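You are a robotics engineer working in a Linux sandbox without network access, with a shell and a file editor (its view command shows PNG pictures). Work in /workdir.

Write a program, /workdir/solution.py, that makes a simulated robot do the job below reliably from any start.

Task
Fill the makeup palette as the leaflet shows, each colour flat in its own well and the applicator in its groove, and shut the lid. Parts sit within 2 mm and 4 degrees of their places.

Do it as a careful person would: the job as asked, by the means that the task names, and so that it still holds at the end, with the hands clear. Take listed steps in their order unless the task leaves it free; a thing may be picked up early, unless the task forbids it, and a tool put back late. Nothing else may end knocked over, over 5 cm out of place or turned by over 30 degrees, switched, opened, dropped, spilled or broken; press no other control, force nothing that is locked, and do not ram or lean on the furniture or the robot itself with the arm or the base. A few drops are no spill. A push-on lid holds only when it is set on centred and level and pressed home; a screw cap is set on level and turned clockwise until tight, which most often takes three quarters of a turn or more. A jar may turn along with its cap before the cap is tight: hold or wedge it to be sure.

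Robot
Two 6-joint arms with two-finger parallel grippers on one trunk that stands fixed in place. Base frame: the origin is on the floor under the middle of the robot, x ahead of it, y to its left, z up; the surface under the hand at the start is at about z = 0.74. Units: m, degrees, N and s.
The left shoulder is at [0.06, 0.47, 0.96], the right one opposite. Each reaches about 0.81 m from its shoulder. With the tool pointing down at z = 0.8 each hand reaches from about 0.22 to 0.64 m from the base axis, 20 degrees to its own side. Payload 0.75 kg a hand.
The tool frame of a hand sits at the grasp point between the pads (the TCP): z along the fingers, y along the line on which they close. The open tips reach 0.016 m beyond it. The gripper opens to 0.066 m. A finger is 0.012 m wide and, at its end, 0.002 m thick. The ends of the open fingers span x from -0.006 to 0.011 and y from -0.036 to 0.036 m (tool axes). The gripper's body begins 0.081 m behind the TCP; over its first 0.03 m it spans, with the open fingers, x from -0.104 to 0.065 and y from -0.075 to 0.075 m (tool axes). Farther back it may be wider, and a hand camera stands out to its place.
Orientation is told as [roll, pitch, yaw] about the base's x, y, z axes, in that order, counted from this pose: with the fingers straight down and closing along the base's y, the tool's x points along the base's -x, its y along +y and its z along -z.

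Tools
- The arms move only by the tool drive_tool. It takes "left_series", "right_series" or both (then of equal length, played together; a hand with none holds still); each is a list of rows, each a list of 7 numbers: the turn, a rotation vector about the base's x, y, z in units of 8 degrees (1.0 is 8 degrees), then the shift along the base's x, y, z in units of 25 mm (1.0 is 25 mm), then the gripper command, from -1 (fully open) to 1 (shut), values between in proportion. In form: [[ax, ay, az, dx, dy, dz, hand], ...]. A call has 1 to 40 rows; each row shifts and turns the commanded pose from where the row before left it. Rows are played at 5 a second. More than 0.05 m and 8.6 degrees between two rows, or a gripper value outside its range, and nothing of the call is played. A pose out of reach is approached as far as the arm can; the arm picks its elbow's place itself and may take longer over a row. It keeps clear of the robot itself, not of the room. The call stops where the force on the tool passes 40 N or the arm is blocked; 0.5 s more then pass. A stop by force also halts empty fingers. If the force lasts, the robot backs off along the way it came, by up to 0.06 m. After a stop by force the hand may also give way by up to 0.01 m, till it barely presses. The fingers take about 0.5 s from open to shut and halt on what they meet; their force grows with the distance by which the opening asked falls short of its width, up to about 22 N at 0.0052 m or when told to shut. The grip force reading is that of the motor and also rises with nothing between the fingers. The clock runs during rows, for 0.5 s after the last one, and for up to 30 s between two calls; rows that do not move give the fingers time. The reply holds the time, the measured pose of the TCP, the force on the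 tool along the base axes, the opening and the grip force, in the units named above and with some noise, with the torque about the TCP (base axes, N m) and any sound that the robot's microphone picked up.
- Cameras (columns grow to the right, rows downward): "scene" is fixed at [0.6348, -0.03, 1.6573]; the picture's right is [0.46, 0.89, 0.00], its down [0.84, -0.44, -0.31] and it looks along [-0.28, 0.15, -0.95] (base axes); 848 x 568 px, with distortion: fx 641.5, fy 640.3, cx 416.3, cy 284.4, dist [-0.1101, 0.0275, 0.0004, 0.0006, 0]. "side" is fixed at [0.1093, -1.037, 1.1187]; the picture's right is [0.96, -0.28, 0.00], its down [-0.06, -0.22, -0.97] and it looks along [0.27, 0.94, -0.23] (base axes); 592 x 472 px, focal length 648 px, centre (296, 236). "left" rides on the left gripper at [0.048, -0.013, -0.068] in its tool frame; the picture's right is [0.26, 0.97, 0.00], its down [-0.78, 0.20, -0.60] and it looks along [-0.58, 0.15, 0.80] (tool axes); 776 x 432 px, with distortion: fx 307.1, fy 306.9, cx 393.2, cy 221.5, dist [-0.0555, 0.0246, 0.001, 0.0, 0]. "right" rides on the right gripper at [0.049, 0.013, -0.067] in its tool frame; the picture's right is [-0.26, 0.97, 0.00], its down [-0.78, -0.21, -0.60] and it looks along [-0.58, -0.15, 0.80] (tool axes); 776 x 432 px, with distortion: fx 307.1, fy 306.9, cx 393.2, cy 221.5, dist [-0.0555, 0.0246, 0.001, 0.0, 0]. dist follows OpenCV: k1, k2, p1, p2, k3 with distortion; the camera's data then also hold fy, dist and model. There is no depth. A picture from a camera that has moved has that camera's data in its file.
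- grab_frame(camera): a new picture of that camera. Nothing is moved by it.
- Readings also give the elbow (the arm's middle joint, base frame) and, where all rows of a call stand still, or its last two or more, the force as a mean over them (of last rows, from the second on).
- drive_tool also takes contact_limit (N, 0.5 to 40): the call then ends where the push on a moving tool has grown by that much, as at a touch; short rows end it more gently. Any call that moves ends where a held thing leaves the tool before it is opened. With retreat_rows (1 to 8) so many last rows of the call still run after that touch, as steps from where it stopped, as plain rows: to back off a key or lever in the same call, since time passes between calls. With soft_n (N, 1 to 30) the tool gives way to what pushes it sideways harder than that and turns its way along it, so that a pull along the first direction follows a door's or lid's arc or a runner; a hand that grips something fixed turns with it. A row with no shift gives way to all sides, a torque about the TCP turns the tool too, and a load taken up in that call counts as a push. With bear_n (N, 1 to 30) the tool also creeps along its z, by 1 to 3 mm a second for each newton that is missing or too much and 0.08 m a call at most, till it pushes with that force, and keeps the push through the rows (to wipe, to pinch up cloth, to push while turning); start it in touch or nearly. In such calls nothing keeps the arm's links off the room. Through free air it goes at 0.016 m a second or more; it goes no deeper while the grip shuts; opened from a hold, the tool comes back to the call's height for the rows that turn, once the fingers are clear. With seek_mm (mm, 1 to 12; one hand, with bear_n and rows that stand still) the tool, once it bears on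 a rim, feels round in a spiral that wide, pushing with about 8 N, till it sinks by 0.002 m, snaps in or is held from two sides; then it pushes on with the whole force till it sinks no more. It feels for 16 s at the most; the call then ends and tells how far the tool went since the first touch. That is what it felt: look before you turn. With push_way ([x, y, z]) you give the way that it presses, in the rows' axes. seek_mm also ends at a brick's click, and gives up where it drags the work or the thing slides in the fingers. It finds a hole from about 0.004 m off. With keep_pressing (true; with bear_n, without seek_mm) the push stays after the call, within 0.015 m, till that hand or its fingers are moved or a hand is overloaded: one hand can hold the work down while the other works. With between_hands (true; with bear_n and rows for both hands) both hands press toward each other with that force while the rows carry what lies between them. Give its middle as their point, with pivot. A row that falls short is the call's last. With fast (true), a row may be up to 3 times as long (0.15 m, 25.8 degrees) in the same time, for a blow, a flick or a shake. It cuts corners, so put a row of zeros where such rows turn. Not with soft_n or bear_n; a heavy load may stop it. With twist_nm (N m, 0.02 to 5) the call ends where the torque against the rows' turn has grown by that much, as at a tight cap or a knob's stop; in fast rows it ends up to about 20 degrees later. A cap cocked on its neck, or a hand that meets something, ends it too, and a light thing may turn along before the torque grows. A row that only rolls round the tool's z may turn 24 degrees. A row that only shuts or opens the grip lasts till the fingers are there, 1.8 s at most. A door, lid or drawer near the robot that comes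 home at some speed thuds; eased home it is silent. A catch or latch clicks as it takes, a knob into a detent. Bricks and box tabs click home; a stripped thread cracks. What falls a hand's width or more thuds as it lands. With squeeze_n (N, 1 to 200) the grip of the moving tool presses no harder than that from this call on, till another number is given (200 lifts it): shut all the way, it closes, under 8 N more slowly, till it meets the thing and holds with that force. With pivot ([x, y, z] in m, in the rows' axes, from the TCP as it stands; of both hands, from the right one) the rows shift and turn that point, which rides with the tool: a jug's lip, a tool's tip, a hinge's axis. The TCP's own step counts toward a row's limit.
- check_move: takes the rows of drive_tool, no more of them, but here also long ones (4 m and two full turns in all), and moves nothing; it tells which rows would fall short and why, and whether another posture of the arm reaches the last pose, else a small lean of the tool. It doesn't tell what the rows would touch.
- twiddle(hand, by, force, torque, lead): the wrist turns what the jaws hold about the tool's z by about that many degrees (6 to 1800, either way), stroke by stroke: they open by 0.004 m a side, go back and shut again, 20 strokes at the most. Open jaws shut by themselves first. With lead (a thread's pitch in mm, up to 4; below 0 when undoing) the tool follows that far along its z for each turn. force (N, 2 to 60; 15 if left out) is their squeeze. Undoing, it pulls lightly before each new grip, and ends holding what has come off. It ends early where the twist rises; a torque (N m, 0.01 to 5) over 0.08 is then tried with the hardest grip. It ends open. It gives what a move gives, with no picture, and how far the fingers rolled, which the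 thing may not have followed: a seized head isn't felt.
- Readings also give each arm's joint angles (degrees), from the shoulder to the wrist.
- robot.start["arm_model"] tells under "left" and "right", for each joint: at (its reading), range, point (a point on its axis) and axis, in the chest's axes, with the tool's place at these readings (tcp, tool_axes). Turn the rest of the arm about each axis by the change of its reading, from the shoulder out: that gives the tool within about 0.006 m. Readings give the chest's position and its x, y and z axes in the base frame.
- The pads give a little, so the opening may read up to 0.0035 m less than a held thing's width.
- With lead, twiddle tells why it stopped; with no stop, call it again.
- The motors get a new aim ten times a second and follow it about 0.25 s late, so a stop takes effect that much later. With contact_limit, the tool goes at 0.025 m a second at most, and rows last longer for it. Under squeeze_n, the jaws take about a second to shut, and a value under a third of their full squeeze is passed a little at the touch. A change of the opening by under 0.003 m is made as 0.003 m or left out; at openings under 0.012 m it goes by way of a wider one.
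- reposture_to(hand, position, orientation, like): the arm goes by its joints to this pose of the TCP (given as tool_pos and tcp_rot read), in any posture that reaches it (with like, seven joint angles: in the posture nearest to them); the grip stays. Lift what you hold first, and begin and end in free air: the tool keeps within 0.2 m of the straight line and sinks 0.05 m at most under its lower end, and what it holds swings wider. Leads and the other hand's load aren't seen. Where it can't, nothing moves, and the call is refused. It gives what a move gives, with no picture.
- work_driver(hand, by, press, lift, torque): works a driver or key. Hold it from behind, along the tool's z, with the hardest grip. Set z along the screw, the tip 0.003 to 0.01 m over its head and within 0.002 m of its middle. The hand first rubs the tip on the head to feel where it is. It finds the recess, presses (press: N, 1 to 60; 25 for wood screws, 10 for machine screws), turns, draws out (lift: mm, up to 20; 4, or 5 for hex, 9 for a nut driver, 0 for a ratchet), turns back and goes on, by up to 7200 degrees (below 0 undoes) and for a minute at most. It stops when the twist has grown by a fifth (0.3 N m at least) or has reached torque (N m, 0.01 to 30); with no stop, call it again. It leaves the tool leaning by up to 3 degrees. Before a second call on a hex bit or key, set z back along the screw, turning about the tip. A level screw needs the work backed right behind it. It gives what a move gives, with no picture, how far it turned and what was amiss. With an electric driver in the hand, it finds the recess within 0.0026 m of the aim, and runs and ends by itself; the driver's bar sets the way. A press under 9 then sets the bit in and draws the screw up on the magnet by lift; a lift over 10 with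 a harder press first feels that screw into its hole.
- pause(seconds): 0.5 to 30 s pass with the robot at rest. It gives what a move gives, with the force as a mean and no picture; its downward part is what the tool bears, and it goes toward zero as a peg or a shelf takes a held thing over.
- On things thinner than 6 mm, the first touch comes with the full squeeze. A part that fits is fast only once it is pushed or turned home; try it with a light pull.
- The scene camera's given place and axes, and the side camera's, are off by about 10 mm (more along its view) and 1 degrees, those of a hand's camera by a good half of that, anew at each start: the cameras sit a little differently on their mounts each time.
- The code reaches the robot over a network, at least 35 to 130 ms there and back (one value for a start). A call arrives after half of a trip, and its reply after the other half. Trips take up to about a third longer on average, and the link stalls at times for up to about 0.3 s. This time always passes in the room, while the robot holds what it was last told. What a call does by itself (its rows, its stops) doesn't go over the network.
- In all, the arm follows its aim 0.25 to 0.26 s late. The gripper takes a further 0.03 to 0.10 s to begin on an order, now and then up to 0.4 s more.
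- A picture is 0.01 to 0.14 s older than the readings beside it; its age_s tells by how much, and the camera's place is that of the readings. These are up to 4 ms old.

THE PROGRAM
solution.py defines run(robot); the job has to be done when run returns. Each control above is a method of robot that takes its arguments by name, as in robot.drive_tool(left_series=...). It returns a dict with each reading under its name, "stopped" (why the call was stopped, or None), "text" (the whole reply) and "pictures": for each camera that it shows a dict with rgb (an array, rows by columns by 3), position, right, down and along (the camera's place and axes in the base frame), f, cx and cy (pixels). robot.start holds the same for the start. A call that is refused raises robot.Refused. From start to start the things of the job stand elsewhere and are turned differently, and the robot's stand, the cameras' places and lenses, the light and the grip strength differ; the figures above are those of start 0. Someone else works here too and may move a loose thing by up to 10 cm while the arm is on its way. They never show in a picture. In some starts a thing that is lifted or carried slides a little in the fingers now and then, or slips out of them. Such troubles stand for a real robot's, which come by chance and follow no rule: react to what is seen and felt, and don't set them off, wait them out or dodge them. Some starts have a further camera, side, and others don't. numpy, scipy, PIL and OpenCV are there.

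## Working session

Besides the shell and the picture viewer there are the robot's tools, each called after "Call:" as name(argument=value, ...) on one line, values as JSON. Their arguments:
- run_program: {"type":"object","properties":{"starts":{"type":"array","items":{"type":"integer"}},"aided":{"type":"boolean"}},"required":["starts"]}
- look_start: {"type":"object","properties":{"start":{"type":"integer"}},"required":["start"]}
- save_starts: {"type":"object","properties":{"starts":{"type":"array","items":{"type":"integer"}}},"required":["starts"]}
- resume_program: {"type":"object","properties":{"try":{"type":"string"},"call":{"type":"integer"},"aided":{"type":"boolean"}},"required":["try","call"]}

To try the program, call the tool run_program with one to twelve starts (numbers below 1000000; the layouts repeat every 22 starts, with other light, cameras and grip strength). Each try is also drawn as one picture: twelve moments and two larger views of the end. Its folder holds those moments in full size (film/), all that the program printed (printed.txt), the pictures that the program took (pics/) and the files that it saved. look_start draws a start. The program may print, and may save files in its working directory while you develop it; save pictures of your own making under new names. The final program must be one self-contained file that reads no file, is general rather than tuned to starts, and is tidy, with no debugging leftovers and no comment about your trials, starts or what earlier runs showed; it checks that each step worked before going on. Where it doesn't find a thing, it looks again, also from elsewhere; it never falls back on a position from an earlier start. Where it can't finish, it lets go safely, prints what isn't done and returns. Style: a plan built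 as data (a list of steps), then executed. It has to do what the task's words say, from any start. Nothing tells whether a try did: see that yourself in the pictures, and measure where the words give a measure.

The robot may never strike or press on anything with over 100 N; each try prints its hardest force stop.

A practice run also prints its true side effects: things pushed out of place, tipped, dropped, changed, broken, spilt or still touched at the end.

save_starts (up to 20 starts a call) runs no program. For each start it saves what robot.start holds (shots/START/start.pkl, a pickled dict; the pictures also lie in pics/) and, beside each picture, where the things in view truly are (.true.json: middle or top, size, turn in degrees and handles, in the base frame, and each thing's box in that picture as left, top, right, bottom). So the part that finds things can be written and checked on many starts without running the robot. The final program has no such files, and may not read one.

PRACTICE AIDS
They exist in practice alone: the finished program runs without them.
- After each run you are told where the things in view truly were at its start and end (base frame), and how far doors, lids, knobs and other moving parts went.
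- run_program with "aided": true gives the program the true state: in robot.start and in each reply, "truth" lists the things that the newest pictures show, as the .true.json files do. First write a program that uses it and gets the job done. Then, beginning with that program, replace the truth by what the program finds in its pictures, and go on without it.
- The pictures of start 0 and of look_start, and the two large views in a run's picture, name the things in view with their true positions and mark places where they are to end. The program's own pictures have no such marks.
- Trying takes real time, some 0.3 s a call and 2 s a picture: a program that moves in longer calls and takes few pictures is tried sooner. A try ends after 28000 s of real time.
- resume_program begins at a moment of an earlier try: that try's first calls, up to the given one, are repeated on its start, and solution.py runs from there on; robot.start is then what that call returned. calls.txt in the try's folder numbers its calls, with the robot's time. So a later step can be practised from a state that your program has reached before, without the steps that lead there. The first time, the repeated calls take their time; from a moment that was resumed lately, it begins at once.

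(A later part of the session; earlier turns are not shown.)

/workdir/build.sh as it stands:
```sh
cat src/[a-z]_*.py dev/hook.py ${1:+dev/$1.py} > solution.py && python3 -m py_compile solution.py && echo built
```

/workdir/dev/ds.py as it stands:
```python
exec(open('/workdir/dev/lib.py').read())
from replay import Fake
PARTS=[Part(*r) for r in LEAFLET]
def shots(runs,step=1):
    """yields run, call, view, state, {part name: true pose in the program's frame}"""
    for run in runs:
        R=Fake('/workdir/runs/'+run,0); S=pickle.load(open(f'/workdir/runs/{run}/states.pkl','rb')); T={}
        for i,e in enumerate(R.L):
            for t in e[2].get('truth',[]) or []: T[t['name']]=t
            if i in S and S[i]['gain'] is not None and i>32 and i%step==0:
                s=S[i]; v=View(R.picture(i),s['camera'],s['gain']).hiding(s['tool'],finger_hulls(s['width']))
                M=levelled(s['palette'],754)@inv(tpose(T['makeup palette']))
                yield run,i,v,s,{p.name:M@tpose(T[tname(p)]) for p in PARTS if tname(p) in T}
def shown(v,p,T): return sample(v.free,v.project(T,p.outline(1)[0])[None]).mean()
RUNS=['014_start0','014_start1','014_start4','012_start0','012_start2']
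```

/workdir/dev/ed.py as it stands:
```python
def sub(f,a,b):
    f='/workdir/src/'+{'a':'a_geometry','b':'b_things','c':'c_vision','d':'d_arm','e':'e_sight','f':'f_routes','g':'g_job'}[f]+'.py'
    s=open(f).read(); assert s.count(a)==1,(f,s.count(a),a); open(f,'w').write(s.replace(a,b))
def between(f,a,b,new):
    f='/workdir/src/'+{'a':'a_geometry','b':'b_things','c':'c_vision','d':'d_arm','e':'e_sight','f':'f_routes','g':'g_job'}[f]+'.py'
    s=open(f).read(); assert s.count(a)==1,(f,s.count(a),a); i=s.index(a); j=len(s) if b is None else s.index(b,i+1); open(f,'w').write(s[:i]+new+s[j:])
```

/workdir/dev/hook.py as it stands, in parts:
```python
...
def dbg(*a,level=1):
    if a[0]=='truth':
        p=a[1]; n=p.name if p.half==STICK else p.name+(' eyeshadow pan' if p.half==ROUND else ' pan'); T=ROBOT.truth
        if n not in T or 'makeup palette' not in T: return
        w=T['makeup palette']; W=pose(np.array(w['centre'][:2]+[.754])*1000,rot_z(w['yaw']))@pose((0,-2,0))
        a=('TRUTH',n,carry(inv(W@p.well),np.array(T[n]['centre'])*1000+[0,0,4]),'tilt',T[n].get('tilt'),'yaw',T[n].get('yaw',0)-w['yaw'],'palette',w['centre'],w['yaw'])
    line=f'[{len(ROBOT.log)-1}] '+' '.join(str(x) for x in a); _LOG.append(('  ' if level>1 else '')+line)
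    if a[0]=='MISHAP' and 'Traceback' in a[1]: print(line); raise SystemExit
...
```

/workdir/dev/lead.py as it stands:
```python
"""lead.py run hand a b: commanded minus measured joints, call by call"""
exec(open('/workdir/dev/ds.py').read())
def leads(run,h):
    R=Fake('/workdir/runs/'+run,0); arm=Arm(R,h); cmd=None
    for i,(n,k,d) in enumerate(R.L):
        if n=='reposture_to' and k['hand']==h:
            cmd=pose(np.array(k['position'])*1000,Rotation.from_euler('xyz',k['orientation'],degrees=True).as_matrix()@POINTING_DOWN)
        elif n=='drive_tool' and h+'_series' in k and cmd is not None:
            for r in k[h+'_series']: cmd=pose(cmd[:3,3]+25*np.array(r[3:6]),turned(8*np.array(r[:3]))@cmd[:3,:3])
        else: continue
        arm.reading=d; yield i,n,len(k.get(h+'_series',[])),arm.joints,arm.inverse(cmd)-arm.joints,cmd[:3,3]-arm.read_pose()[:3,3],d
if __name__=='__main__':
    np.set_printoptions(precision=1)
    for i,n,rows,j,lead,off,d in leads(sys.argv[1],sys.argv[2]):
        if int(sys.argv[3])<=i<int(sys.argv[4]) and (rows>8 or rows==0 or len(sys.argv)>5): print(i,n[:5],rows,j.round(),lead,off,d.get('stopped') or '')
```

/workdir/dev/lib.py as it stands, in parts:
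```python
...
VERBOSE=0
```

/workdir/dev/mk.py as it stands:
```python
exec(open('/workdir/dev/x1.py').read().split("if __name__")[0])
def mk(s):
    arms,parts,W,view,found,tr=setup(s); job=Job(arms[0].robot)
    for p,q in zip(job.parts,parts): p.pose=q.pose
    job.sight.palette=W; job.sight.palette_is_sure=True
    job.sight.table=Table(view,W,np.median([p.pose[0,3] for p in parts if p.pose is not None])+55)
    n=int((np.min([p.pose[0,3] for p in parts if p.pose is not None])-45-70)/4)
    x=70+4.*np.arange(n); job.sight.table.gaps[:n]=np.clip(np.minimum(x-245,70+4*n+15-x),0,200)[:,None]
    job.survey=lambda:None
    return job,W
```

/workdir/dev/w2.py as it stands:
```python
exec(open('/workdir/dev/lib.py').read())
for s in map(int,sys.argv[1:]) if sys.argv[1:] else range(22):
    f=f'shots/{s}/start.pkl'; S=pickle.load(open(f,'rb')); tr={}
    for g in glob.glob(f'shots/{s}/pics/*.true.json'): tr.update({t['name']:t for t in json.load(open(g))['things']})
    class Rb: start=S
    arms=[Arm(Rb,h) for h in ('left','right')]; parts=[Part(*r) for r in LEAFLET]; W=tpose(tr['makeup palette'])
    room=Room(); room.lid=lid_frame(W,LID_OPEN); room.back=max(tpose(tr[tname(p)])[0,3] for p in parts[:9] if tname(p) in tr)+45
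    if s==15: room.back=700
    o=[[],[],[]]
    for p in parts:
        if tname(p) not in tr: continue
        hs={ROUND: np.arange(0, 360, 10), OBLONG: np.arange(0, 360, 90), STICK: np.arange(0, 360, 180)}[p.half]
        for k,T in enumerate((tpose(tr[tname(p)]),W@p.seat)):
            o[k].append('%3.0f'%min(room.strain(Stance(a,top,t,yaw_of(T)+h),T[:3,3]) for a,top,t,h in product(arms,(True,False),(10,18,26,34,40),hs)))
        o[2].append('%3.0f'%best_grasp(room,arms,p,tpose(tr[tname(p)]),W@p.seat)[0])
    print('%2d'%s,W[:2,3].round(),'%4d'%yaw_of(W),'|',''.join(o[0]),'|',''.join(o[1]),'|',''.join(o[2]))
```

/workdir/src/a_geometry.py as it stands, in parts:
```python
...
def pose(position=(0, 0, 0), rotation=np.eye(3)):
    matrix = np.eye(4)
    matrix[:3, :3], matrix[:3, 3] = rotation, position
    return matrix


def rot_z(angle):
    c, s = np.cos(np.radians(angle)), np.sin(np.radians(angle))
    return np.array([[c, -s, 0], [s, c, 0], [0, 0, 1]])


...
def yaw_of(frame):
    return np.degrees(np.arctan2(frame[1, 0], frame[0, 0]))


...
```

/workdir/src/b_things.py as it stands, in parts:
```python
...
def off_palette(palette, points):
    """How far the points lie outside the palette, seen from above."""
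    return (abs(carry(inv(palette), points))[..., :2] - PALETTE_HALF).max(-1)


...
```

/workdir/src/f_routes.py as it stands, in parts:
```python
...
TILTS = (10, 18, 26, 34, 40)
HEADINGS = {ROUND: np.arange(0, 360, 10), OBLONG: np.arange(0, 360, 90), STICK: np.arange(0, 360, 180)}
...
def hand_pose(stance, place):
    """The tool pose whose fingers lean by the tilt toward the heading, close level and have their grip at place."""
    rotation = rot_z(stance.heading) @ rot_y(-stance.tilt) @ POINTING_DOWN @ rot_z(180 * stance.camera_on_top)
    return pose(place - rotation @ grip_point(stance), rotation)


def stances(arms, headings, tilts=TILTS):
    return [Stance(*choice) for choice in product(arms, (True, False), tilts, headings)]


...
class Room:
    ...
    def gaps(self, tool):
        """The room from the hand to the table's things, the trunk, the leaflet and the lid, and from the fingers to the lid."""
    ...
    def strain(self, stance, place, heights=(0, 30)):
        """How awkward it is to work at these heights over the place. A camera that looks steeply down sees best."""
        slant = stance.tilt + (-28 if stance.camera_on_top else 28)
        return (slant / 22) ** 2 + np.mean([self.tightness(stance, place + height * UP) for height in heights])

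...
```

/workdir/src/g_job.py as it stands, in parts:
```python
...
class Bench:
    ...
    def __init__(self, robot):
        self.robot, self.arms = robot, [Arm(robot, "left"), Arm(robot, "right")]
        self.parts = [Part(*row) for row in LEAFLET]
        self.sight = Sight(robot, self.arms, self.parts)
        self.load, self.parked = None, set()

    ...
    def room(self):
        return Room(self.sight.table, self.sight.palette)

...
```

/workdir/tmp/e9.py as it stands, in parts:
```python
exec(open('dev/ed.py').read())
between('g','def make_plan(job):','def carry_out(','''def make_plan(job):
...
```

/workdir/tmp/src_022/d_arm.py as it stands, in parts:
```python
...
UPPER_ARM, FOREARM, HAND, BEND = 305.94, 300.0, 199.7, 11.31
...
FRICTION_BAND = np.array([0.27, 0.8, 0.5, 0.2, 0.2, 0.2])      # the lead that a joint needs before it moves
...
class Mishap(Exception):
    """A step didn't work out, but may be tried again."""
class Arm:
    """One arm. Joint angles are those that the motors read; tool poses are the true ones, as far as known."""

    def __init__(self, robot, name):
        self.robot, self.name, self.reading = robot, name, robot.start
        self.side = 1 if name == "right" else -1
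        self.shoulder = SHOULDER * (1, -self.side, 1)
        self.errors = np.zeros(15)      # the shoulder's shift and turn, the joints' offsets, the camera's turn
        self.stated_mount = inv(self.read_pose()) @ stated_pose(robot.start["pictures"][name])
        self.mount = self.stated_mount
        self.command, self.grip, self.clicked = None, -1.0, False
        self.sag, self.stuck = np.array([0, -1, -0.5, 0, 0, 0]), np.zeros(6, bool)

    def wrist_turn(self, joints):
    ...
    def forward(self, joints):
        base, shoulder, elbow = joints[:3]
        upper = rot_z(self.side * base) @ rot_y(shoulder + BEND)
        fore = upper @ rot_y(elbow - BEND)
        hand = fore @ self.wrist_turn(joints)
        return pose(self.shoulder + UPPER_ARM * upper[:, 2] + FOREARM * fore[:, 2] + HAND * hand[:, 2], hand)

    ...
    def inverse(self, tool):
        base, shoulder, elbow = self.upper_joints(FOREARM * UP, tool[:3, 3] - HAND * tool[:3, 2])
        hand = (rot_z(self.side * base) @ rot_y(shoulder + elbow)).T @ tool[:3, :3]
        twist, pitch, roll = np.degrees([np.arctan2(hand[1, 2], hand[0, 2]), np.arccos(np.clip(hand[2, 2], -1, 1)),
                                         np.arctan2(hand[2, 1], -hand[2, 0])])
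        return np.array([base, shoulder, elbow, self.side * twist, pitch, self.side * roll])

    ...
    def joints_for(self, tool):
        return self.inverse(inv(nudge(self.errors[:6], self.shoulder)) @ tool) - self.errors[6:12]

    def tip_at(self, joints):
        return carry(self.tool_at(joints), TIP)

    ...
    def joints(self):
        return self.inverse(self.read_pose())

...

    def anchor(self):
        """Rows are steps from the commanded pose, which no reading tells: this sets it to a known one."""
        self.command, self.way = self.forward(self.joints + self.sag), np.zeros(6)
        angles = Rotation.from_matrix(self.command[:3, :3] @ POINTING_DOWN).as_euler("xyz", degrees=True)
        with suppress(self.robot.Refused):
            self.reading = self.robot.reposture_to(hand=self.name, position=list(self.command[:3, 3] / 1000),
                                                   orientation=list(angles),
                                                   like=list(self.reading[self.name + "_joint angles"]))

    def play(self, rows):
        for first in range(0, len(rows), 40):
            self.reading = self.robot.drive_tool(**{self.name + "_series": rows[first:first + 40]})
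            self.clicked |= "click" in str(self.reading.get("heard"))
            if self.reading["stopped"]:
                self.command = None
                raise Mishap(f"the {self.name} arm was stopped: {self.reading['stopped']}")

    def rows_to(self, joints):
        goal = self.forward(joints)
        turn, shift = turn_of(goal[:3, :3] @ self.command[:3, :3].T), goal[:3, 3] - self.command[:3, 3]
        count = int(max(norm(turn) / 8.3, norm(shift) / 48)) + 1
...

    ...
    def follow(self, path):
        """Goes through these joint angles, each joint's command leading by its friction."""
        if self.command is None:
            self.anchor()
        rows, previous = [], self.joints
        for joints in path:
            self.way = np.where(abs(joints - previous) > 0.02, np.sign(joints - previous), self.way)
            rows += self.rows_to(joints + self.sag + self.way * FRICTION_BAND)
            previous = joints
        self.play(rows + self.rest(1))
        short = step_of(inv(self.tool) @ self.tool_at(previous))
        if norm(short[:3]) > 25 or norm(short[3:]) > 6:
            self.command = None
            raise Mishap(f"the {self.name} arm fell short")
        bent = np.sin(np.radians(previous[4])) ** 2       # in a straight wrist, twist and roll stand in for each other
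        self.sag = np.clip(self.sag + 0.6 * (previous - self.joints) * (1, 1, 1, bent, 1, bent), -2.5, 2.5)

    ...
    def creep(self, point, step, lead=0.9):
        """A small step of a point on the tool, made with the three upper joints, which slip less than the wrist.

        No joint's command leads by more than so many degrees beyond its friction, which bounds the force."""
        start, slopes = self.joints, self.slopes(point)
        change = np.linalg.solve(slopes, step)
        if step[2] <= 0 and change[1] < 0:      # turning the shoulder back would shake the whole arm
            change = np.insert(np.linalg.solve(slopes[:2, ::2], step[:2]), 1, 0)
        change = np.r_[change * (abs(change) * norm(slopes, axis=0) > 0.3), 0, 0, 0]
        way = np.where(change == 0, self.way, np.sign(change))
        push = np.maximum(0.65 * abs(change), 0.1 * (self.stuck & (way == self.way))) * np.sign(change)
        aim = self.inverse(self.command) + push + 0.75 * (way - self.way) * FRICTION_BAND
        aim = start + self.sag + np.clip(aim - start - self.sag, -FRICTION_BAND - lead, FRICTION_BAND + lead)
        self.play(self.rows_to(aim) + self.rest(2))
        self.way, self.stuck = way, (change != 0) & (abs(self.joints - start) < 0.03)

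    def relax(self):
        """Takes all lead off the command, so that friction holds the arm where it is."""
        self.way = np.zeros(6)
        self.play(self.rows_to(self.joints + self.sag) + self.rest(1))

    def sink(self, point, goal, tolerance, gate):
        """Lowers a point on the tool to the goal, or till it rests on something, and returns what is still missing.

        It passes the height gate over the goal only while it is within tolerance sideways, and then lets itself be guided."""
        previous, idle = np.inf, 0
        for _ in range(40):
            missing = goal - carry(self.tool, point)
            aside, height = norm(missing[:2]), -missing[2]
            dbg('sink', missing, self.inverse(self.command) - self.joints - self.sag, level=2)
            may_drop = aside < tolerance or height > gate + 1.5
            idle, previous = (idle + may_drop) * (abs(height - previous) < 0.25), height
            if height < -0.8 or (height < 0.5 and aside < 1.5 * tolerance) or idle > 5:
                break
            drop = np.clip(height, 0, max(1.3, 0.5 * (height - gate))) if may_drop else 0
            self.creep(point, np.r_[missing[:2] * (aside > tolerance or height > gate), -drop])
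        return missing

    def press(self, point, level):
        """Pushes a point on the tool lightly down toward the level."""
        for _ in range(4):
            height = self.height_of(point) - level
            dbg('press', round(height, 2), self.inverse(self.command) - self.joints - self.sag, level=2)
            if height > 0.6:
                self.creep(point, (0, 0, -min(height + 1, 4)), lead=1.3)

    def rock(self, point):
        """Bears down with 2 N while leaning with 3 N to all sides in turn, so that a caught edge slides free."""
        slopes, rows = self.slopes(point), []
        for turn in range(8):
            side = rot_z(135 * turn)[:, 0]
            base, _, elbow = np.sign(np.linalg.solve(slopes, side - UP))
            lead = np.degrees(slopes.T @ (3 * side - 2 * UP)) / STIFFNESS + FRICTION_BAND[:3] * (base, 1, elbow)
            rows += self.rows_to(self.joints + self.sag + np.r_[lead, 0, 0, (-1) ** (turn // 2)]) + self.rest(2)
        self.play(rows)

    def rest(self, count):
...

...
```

```bash
cd /workdir; cp -r src tmp/src_023; cat > tmp/e.py <<'EOF'
exec(open('dev/ed.py').read())
sub('d','''    def __init__(self, robot, name):
        self.robot, self.name, self.reading = robot, name, robot.start
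''','''    def __init__(self, robot, name, both):
        self.robot, self.name, self.both, self.reading = robot, name, both, robot.start
''')
sub('d','''        self.command, self.grip, self.clicked = None, -1.0, False
        self.sag, self.stuck = np.array([0, -1, -0.5, 0, 0, 0]), np.zeros(6, bool)
''','''        self.command, self.grip, self.clicked = None, -1.0, False
        self.offset, self.way, self.stuck = np.zeros(6), np.zeros(6), np.zeros(6, bool)
''')
between('d','''    def anchor(self):''','''        angles = Rotation''','''    def holding(self, joints):
        """The command under which the soft joints come to rest at these angles."""
        return joints + self.offset - (0, 0.15 + 1.35 * np.sin(np.radians(joints[1] + BEND)), 0.6, 0, 0, 0)

    def anchor(self):
        """Rows are steps from the commanded pose, which no reading tells: this sets it, if it isn't known."""
        if self.command is not None:
            return
        self.offset, self.way = np.zeros(6), np.zeros(6)
        self.command = self.forward(self.holding(self.joints))
''')
sub('d','''                self.command = None
                raise Mishap(f"the {self.name} arm was stopped''','''                for arm in self.both:
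                    arm.command = None
                raise Mishap(f"the {self.name} arm was stopped''')
sub('d','''        if self.command is None:
            self.anchor()
        rows, previous''','''        self.anchor()
        rows, previous''')
sub('d','''self.rows_to(joints + self.sag + self.way * FRICTION_BAND)''','''self.rows_to(self.holding(joints) + self.way * FRICTION_BAND)''')
sub('d','''        self.sag = np.clip(self.sag + 0.6 * (previous - self.joints) * (1, 1, 1, bent, 1, bent), -2.5, 2.5)''',
'''        self.offset = np.clip(self.offset + 0.6 * (previous - self.joints) * (1, 1, 1, bent, 1, bent), -1.5, 1.5)''')
sub('d','''        start, slopes = self.joints, self.slopes(point)
''','''        self.anchor()
        start, slopes = self.joints, self.slopes(point)
''')
sub('d','''        aim = start + self.sag + np.clip(aim - start - self.sag, -FRICTION_BAND - lead, FRICTION_BAND + lead)
''','''        aim = np.clip(aim, self.holding(start) - FRICTION_BAND - lead, self.holding(start) + FRICTION_BAND + lead)
''')
sub('d','''self.play(self.rows_to(self.joints + self.sag) + self.rest(1))''','''self.play(self.rows_to(self.holding(self.joints)) + self.rest(1))''')
sub('d','''dbg('sink', missing, self.inverse(self.command) - self.joints - self.sag, level=2)''','''dbg('sink', missing, None if self.command is None else self.inverse(self.command) - self.holding(self.joints), level=2)''')
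sub('d','''dbg('press', round(height, 2), self.inverse(self.command) - self.joints - self.sag, level=2)''','''dbg('press', round(height, 2), None if self.command is None else self.inverse(self.command) - self.holding(self.joints), level=2)''')
sub('d','''self.rows_to(self.joints + self.sag + np.r_[lead''','''self.rows_to(self.holding(self.joints) + np.r_[lead''')
sub('d','''        bent = np.sin''','''        dbg('arrived', self.name, self.tip_at(self.joints) - self.tip_at(previous), 'offset', self.offset, level=2)
        bent = np.sin''')
sub('g','''        self.robot, self.arms = robot, [Arm(robot, "left"), Arm(robot, "right")]
''','''        self.robot, self.arms = robot, []
        self.arms += [Arm(robot, name, self.arms) for name in ("left", "right")]
''')
EOF
python3 tmp/e.py; grep -n "sag" src/*; grep -ln "Arm(" dev/*.py; cat dev/h1.py; sh build.sh
```

```text
dev/b2.py
dev/e5.py
dev/e6.py
dev/e7.py
dev/k1.py
dev/k3_tail.py
dev/lead.py
dev/u2.py
dev/u3.py
dev/u4.py
dev/u7.py
dev/w1.py
dev/w2.py
dev/x1.py
dev/z2.py
exec(open('/workdir/dev/mk.py').read())
np.set_printoptions(legacy='1.25'); VERBOSE=1
for s in map(int,sys.argv[1:] or range(22)):
    VERBOSE=0; job,W=mk(s); t=job.sight.table; near=abs(t.marks-W[1,3])<130; o=[]
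    print(f'{s:2} ({W[0,3]:4.0f},{W[1,3]:4.0f}) {yaw_of(W):5.0f} foot {t.foot[near].min()-W[0,3]:.0f}')
    VERBOSE=1
    for dx in (0,15,30,45,60): job.best_hook(pose((dx,0,0))@W)
built
```

```bash
cd /workdir; cat dev/mk.py; cat dev/arr.py; cat dev/fin.py; cat dev/m3.py; cat dev/pic.py
```

```text
exec(open('/workdir/dev/x1.py').read().split("if __name__")[0])
def mk(s):
    arms,parts,W,view,found,tr=setup(s); job=Job(arms[0].robot)
    for p,q in zip(job.parts,parts): p.pose=q.pose
    job.sight.palette=W; job.sight.palette_is_sure=True
    job.sight.table=Table(view,W,np.median([p.pose[0,3] for p in parts if p.pose is not None])+55)
    n=int((np.min([p.pose[0,3] for p in parts if p.pose is not None])-45-70)/4)
    x=70+4.*np.arange(n); job.sight.table.gaps[:n]=np.clip(np.minimum(x-245,70+4*n+15-x),0,200)[:,None]
    job.survey=lambda:None
    return job,W
"""arrival errors of follow(), by replay"""
import sys; sys.path.append('/workdir/dev'); import replay as RP; from replay import *
np.set_printoptions(suppress=True,precision=1,legacy='1.25',linewidth=200)
for run in sys.argv[2:]:
    src=open('runs/'+run+'/solution.py').read(); src=src[:src.index('import pickle as _pickle')]
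    src=src.replace("        short = step_of(inv(self.tool) @ self.tool_at(previous))\n","        short = step_of(inv(self.tool) @ self.tool_at(previous)); REC.append((R.i,self.name,len(rows),previous,self.joints,self.sag.copy(),self.way.copy(),self.tip_at(self.joints)-self.tip_at(previous),self.tip_at(previous)))\n")
    G={'__name__':'sol'}; exec(compile(src,'sol','exec'),G); G['dbg']=lambda *a,level=1:None
    import traceback,types; G['_tb']=traceback; G['ROBOT']=types.SimpleNamespace(truth={}); G['print']=lambda *a:None; G['REC']=[]
    R=Fake('runs/'+run,int(sys.argv[1])); G['R']=R
    try: G['run'](R)
    except Stop: pass
    pickle.dump(G['REC'],open(f'tmp/arr_{run}.pkl','wb'))
    low=[r for r in G['REC'] if r[8][2]<800 and r[2]>18]; e=np.array([r[7] for r in low])
    print(run,len(low),'z',np.percentile(e[:,2],(0,5,25,50,75,100)),'xy',np.percentile(np.hypot(e[:,0],e[:,1]),(50,95,100)))
import pickle,sys,numpy as np
for run in sys.argv[1:]:
    L=pickle.load(open(f'/workdir/runs/{run}/log.pkl','rb')); T={}
    for n,k,d in L:
        for t in d.get('truth') or []: T[t['name']]=t
    print(run,[(n.split()[0],t['centre'],t.get('tilt')) for n,t in T.items() if ('pan' in n or 'appl' in n) and (abs(t['centre'][2]-.753)>.0011 or t.get('tilt',0)>3)])
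import pickle,sys,numpy as np
L=pickle.load(open(f'/workdir/runs/{sys.argv[1]}/log.pkl','rb')); last=None
for i in range(int(sys.argv[3]),min(len(L),int(sys.argv[4]))):
    n,k,d=L[i]; T=[t for t in d.get('truth') or [] if t['name'].startswith(sys.argv[2])]
    now=T and (T[0]['centre'],T[0].get('yaw'),T[0].get('tilt'))
    if now and now!=last: print(i,n,*now); last=now
"""pic.py run:call ... -> montage of the pictures of these calls"""
import sys; sys.path.append('/workdir/dev'); from replay import *; from mont import mont; import cv2
ims=[]
for a in sys.argv[1:]:
    if a.isdigit(): call=int(a)
    else: run,call=a.split(':'); call=int(call); R=Fake('/workdir/runs/'+run,0)
    call=max(i for i in R.grabs if i<=call); im=R.picture(call)['rgb'][:,:,::-1].copy(); f=520/im.shape[1]
    im=cv2.resize(im,None,fx=f,fy=f,interpolation=cv2.INTER_AREA); cv2.putText(im,f'{run}:{call}',(5,15),0,.5,(0,255,255)); ims.append(im)
mont(ims,'tmp/m.png',3)
```

```bash
cd /workdir; sed -i 's/Arm(robot,\(.\)left\1)/Arm(robot,"left",[])/; s/Arm(robot,\(.\)right\1)/Arm(robot,"right",[])/' dev/x1.py; grep -n "Arm(" dev/x1.py dev/lead.py dev/w1.py dev/w2.py; head -c 1500 dev/x1.py
```

```text
dev/x1.py:8:    arms=[Arm(Rb,h) for h in ('left','right')]; parts=[Part(*r) for r in LEAFLET]; W=tpose(tr['makeup palette'])
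dev/lead.py:4:    R=Fake('/workdir/runs/'+run,0); arm=Arm(R,h); cmd=None
dev/w1.py:6:    arms=[Arm(Rb,h) for h in ('left','right')]; parts=[Part(*r) for r in LEAFLET]; W=tpose(tr['makeup palette'])
dev/w2.py:6:    arms=[Arm(Rb,h) for h in ('left','right')]; parts=[Part(*r) for r in LEAFLET]; W=tpose(tr['makeup palette'])
exec(open('/workdir/dev/lib.py').read())
def setup(s):
    S=pickle.load(open(f'shots/{s}/start.pkl','rb')); tr={}
    for g in glob.glob(f'shots/{s}/pics/*.true.json'): tr.update({t['name']:t for t in json.load(open(g))['things']})
    class Rb:
        start=S
        def grab_frame(camera): return S
    arms=[Arm(Rb,h) for h in ('left','right')]; parts=[Part(*r) for r in LEAFLET]; W=tpose(tr['makeup palette'])
    sight=Sight(Rb,arms,parts); view,found=sight.scene_view(False)
    if found: view.pose=W@inv(sight.palette)@view.pose
    for p in parts:
        if tname(p) in tr: p.pose=tpose(tr[tname(p)])
    return arms,parts,W,view,found,tr
if __name__=='__main__':
  ims=[]
  for s in map(int,sys.argv[1:]):
    arms,parts,W,view,found,tr=setup(s)
    T=Table(view,W,max(p.pose[0,3] for p in parts if p.pose is not None))
    rgb,free,places=view.from_above(np.array([*WORK_MIDDLE,TABLE]),400,4.)
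    im=np.clip(rgb[:,:,::-1],0,255).astype(np.uint8).copy(); im[T.gaps==0]=im[T.gaps==0]//2+np.uint8([100,0,0])
    for j,f in enumerate(T.foot):
        if f<1000: im[int((f-WORK_MIDDLE[0]+400)/4),j]=(0,0,255)
    im=cv2.resize(im[::-1,::-1],None,fx=1.5,fy=1.5,interpolation=cv2.INTER_NEAREST); cv2.putText(im,f'{s} {found}',(5,15),0,.5,(0,255,255)); ims.append(im)
  mont(ims,'tmp/m.png',6)
```

```bash
cd /workdir; sed -i "s/Arm(Rb,h)/Arm(Rb,h,[])/; s/Arm(R,h)/Arm(R,h,[])/" dev/x1.py dev/w1.py dev/w2.py dev/lead.py; cat > tmp/t20.py <<'EOF'
exec(open('/workdir/dev/mk.py').read())
np.set_printoptions(legacy='1.25'); VERBOSE=0
rng=np.random.default_rng(0); tot=np.zeros((2,4))
for s in range(22):
    job,W=mk(s); room=job.room; o=np.zeros((2,4))
    for k,p in enumerate((job.parts[12],job.parts[10])):
        if p.pose is None: continue
        for i in range(24):
            f=rng.uniform(.2,.9); c=(1-f)*p.pose[:3,3]+f*(W@p.seat)[:3,3]+rng.normal(0,15,3); c[2]=762 if off_palette(W,c)<0 else 752; yaw=rng.uniform(0,180)
            def ok(tilts,shifts=(0,)):
                return any(room.strain(st,c+d*rot_z(yaw)[:,0])<1e9 for d in shifts for st in stances(job.arms,yaw+HEADINGS[p.half],tilts))
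            o[k]+=[1,not ok(TILTS),not ok((0,)+TILTS+(48,55)),not ok((0,)+TILTS+(48,55),(0,-22,22) if k==0 else (0,))]
    tot+=o; print(s,W[:2,3].round(),o.ravel())
print(tot)
EOF
python3 tmp/t20.py
```

```text
0 [456.  -7.] [24.  0.  0.  0. 24.  0.  0.  0.]
1 [510. -95.] [24.  0.  0.  0. 24.  0.  0.  0.]
2 [454.   9.] [24.  0.  0.  0. 24.  0.  0.  0.]
3 [505. -55.] [24.  0.  0.  0. 24.  0.  0.  0.]
4 [ 478. -125.] [24. 12. 11.  7. 24. 12. 12. 12.]
5 [485. -51.] [24.  0.  0.  0. 24.  0.  0.  0.]
6 [463. -99.] [24.  0.  0.  0. 24.  0.  0.  0.]
7 [501. -92.] [24.  0.  0.  0. 24.  0.  0.  0.]
8 [503.  41.] [24.  0.  0.  0. 24.  0.  0.  0.]
9 [490. -46.] [24.  0.  0.  0. 24.  0.  0.  0.]
10 [453. -34.] [24. 14. 13. 10. 24. 16. 16. 16.]
11 [509.  -5.] [24.  0.  0.  0. 24.  0.  0.  0.]
12 [461.  33.] [24.  0.  0.  0. 24.  0.  0.  0.]
13 [490. -38.] [24.  0.  0.  0. 24.  0.  0.  0.]
14 [511.  -9.] [24.  0.  0.  0. 24.  0.  0.  0.]
15 [538.   7.] [24.  6.  6.  6. 24.  6.  6.  6.]
16 [ 447. -112.] [24.  0.  0.  0. 24.  0.  0.  0.]
17 [ 437. -100.] [24.  0.  0.  0. 24.  0.  0.  0.]
18 [ 444. -162.] [24.  0.  0.  0. 24.  0.  0.  0.]
19 [497.  45.] [24.  0.  0.  0. 24.  0.  0.  0.]
20 [ 486. -111.] [24.  0.  0.  0. 24.  0.  0.  0.]
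21 [441. -38.] [24.  0.  0.  0. 24.  0.  0.  0.]
[[528.  32.  30.  23.]
 [528.  34.  34.  34.]]
```

```bash
cd /workdir; cat > tmp/t21.py <<'EOF'
exec(open('/workdir/dev/mk.py').read())
np.set_printoptions(legacy='1.25'); VERBOSE=0
job,W=mk(19); room=job.room; p=job.parts[12]; print(W[:3,3],yaw_of(W),p.pose[:3,3])
c=np.array([544,-86,760.]); yaw=141
for d in (0,-22,22):
  for st in stances(job.arms,yaw+HEADINGS[p.half],(0,)+TILTS+(48,55)):
    s=room.strain(st,c+d*rot_z(yaw)[:,0])
    if s<1e9: print(d,st.arm.name,st[1:],round(s,1))
for st in stances(job.arms,yaw+HEADINGS[p.half],(10,34,48)):
    t=hand_pose(st,c); print(st.arm.name,st[1:],st.arm.joints_for(t).round(),room.gaps(t).round())
EOF
python3 tmp/t21.py; grep -n "applicator" runs/023_start19/debug.txt | head -20
```

```text
[497.01  44.83 754.  ] -85.0 [ 525. -179.  764.]
22 left (True, 40, 321) 1.8
22 left (False, 48, 321) 14.3
left (True, 10, 141) [ 48.  77.  12.   2. 100.  10.] [  60.  317. 1375.   10.   28.]
left (True, 10, 321) [  49.   77.   12.   -2.   81. -169.] [  60.  252. 1430.   22.   29.]
left (True, 34, 141) [ 48.  80.  12.   6. 122.  10.] [  38.  344. 1326.   11.   30.]
left (True, 34, 321) [  51.   80.   12.   -8.   55. -165.] [  38.  216. 1442.   35.   30.]
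left (True, 48, 141) [ 47.  82.  12.   8. 134.  11.] [   2.  357. 1302.   20.   29.]
left (True, 48, 321) [  52.   69.   43.  -24.   23. -149.] [  2. 186. 323.  44.  30.]
left (False, 10, 141) [  49.   77.   12.    2.  101. -170.] [  61.  284. 1411.   11.   28.]
left (False, 10, 321) [49. 77. 12. -2. 81. 11.] [  61.  296. 1413.   17.   29.]
left (False, 34, 141) [  48.   80.   12.    6.  122. -170.] [  41.  334. 1371.   10.   29.]
left (False, 34, 321) [51. 80. 12. -8. 55. 14.] [  41.  224. 1442.   33.   30.]
left (False, 48, 141) [  47.   82.   12.    8.  134. -169.] [  18.  353. 1324.   16.   30.]
left (False, 48, 321) [ 52.  70.  39. -22.  25.  29.] [ 18. 190. 337.  43.  30.]
right (True, 10, 141) [35. 77. 12. 10. 93. 74.] [  60.  317. 1375.   10.   28.]
right (True, 10, 321) [ 42.  77.  12. -10.  89. -99.] [  60.  252. 1430.   22.   29.]
right (True, 34, 141) [ 28.  80.  12.  32. 101.  70.] [  38.  344. 1326.   11.   30.]
right (True, 34, 321) [ 50.  76.  21. -34.  83. -87.] [  38.  216. 1442.   35.   30.]
right (True, 48, 141) [ 25.  83.  12.  44. 105.  68.] [   2.  357. 1302.   20.   29.]
right (True, 48, 321) [ 53.  84.  12. -48.  88. -84.] [  2. 186. 323.  44.  30.]
right (False, 10, 141) [  36.   77.   12.   10.   93. -105.] [  61.  284. 1411.   11.   28.]
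right (False, 10, 321) [ 41.  77.  12. -10.  89.  80.] [  61.  296. 1413.   17.   29.]
right (False, 34, 141) [  29.   80.   12.   32.  101. -110.] [  41.  334. 1371.   10.   29.]
right (False, 34, 321) [ 49.  75.  21. -34.  83.  92.] [  41.  224. 1442.   33.   30.]
right (False, 48, 141) [  25.   83.   12.   44.  105. -111.] [  18.  353. 1324.   16.   30.]
right (False, 48, 321) [ 53.  81.  16. -48.  87.  97.] [ 18. 190. 337.  43.  30.]
17:  [5] applicator [ 535.81 -171.65  764.  ]
61:  [33] applicator [ 522.88 -180.42  764.  ]
2168:[2090] grasp applicator right [ 1. 40. -2.] [ 1. 40. 97.] 5.4 [449.93  36.5  756.92]
2170:  [2094] part applicator 0.99 found [ 0.89  0.6  -0.09] lean 0.0 residual [-0.04  0.04 -0.16 -0.39 -0.17 -0.02] z 764.0
2171:  [2096] part applicator 1.0 found [ 0.04  0.42 -0.31] lean 0.0 residual [-0.02  0.25 -0.38 -0.22 -0.2  -0.03] z 764.0
2184:[2110] DROP applicator [470.13 -30.   813.48]
2185:[2113] MISHAP Mishap('the applicator is not squarely between the fingers')
2191:  [2117] applicator [542.34 -87.97 764.  ]
```

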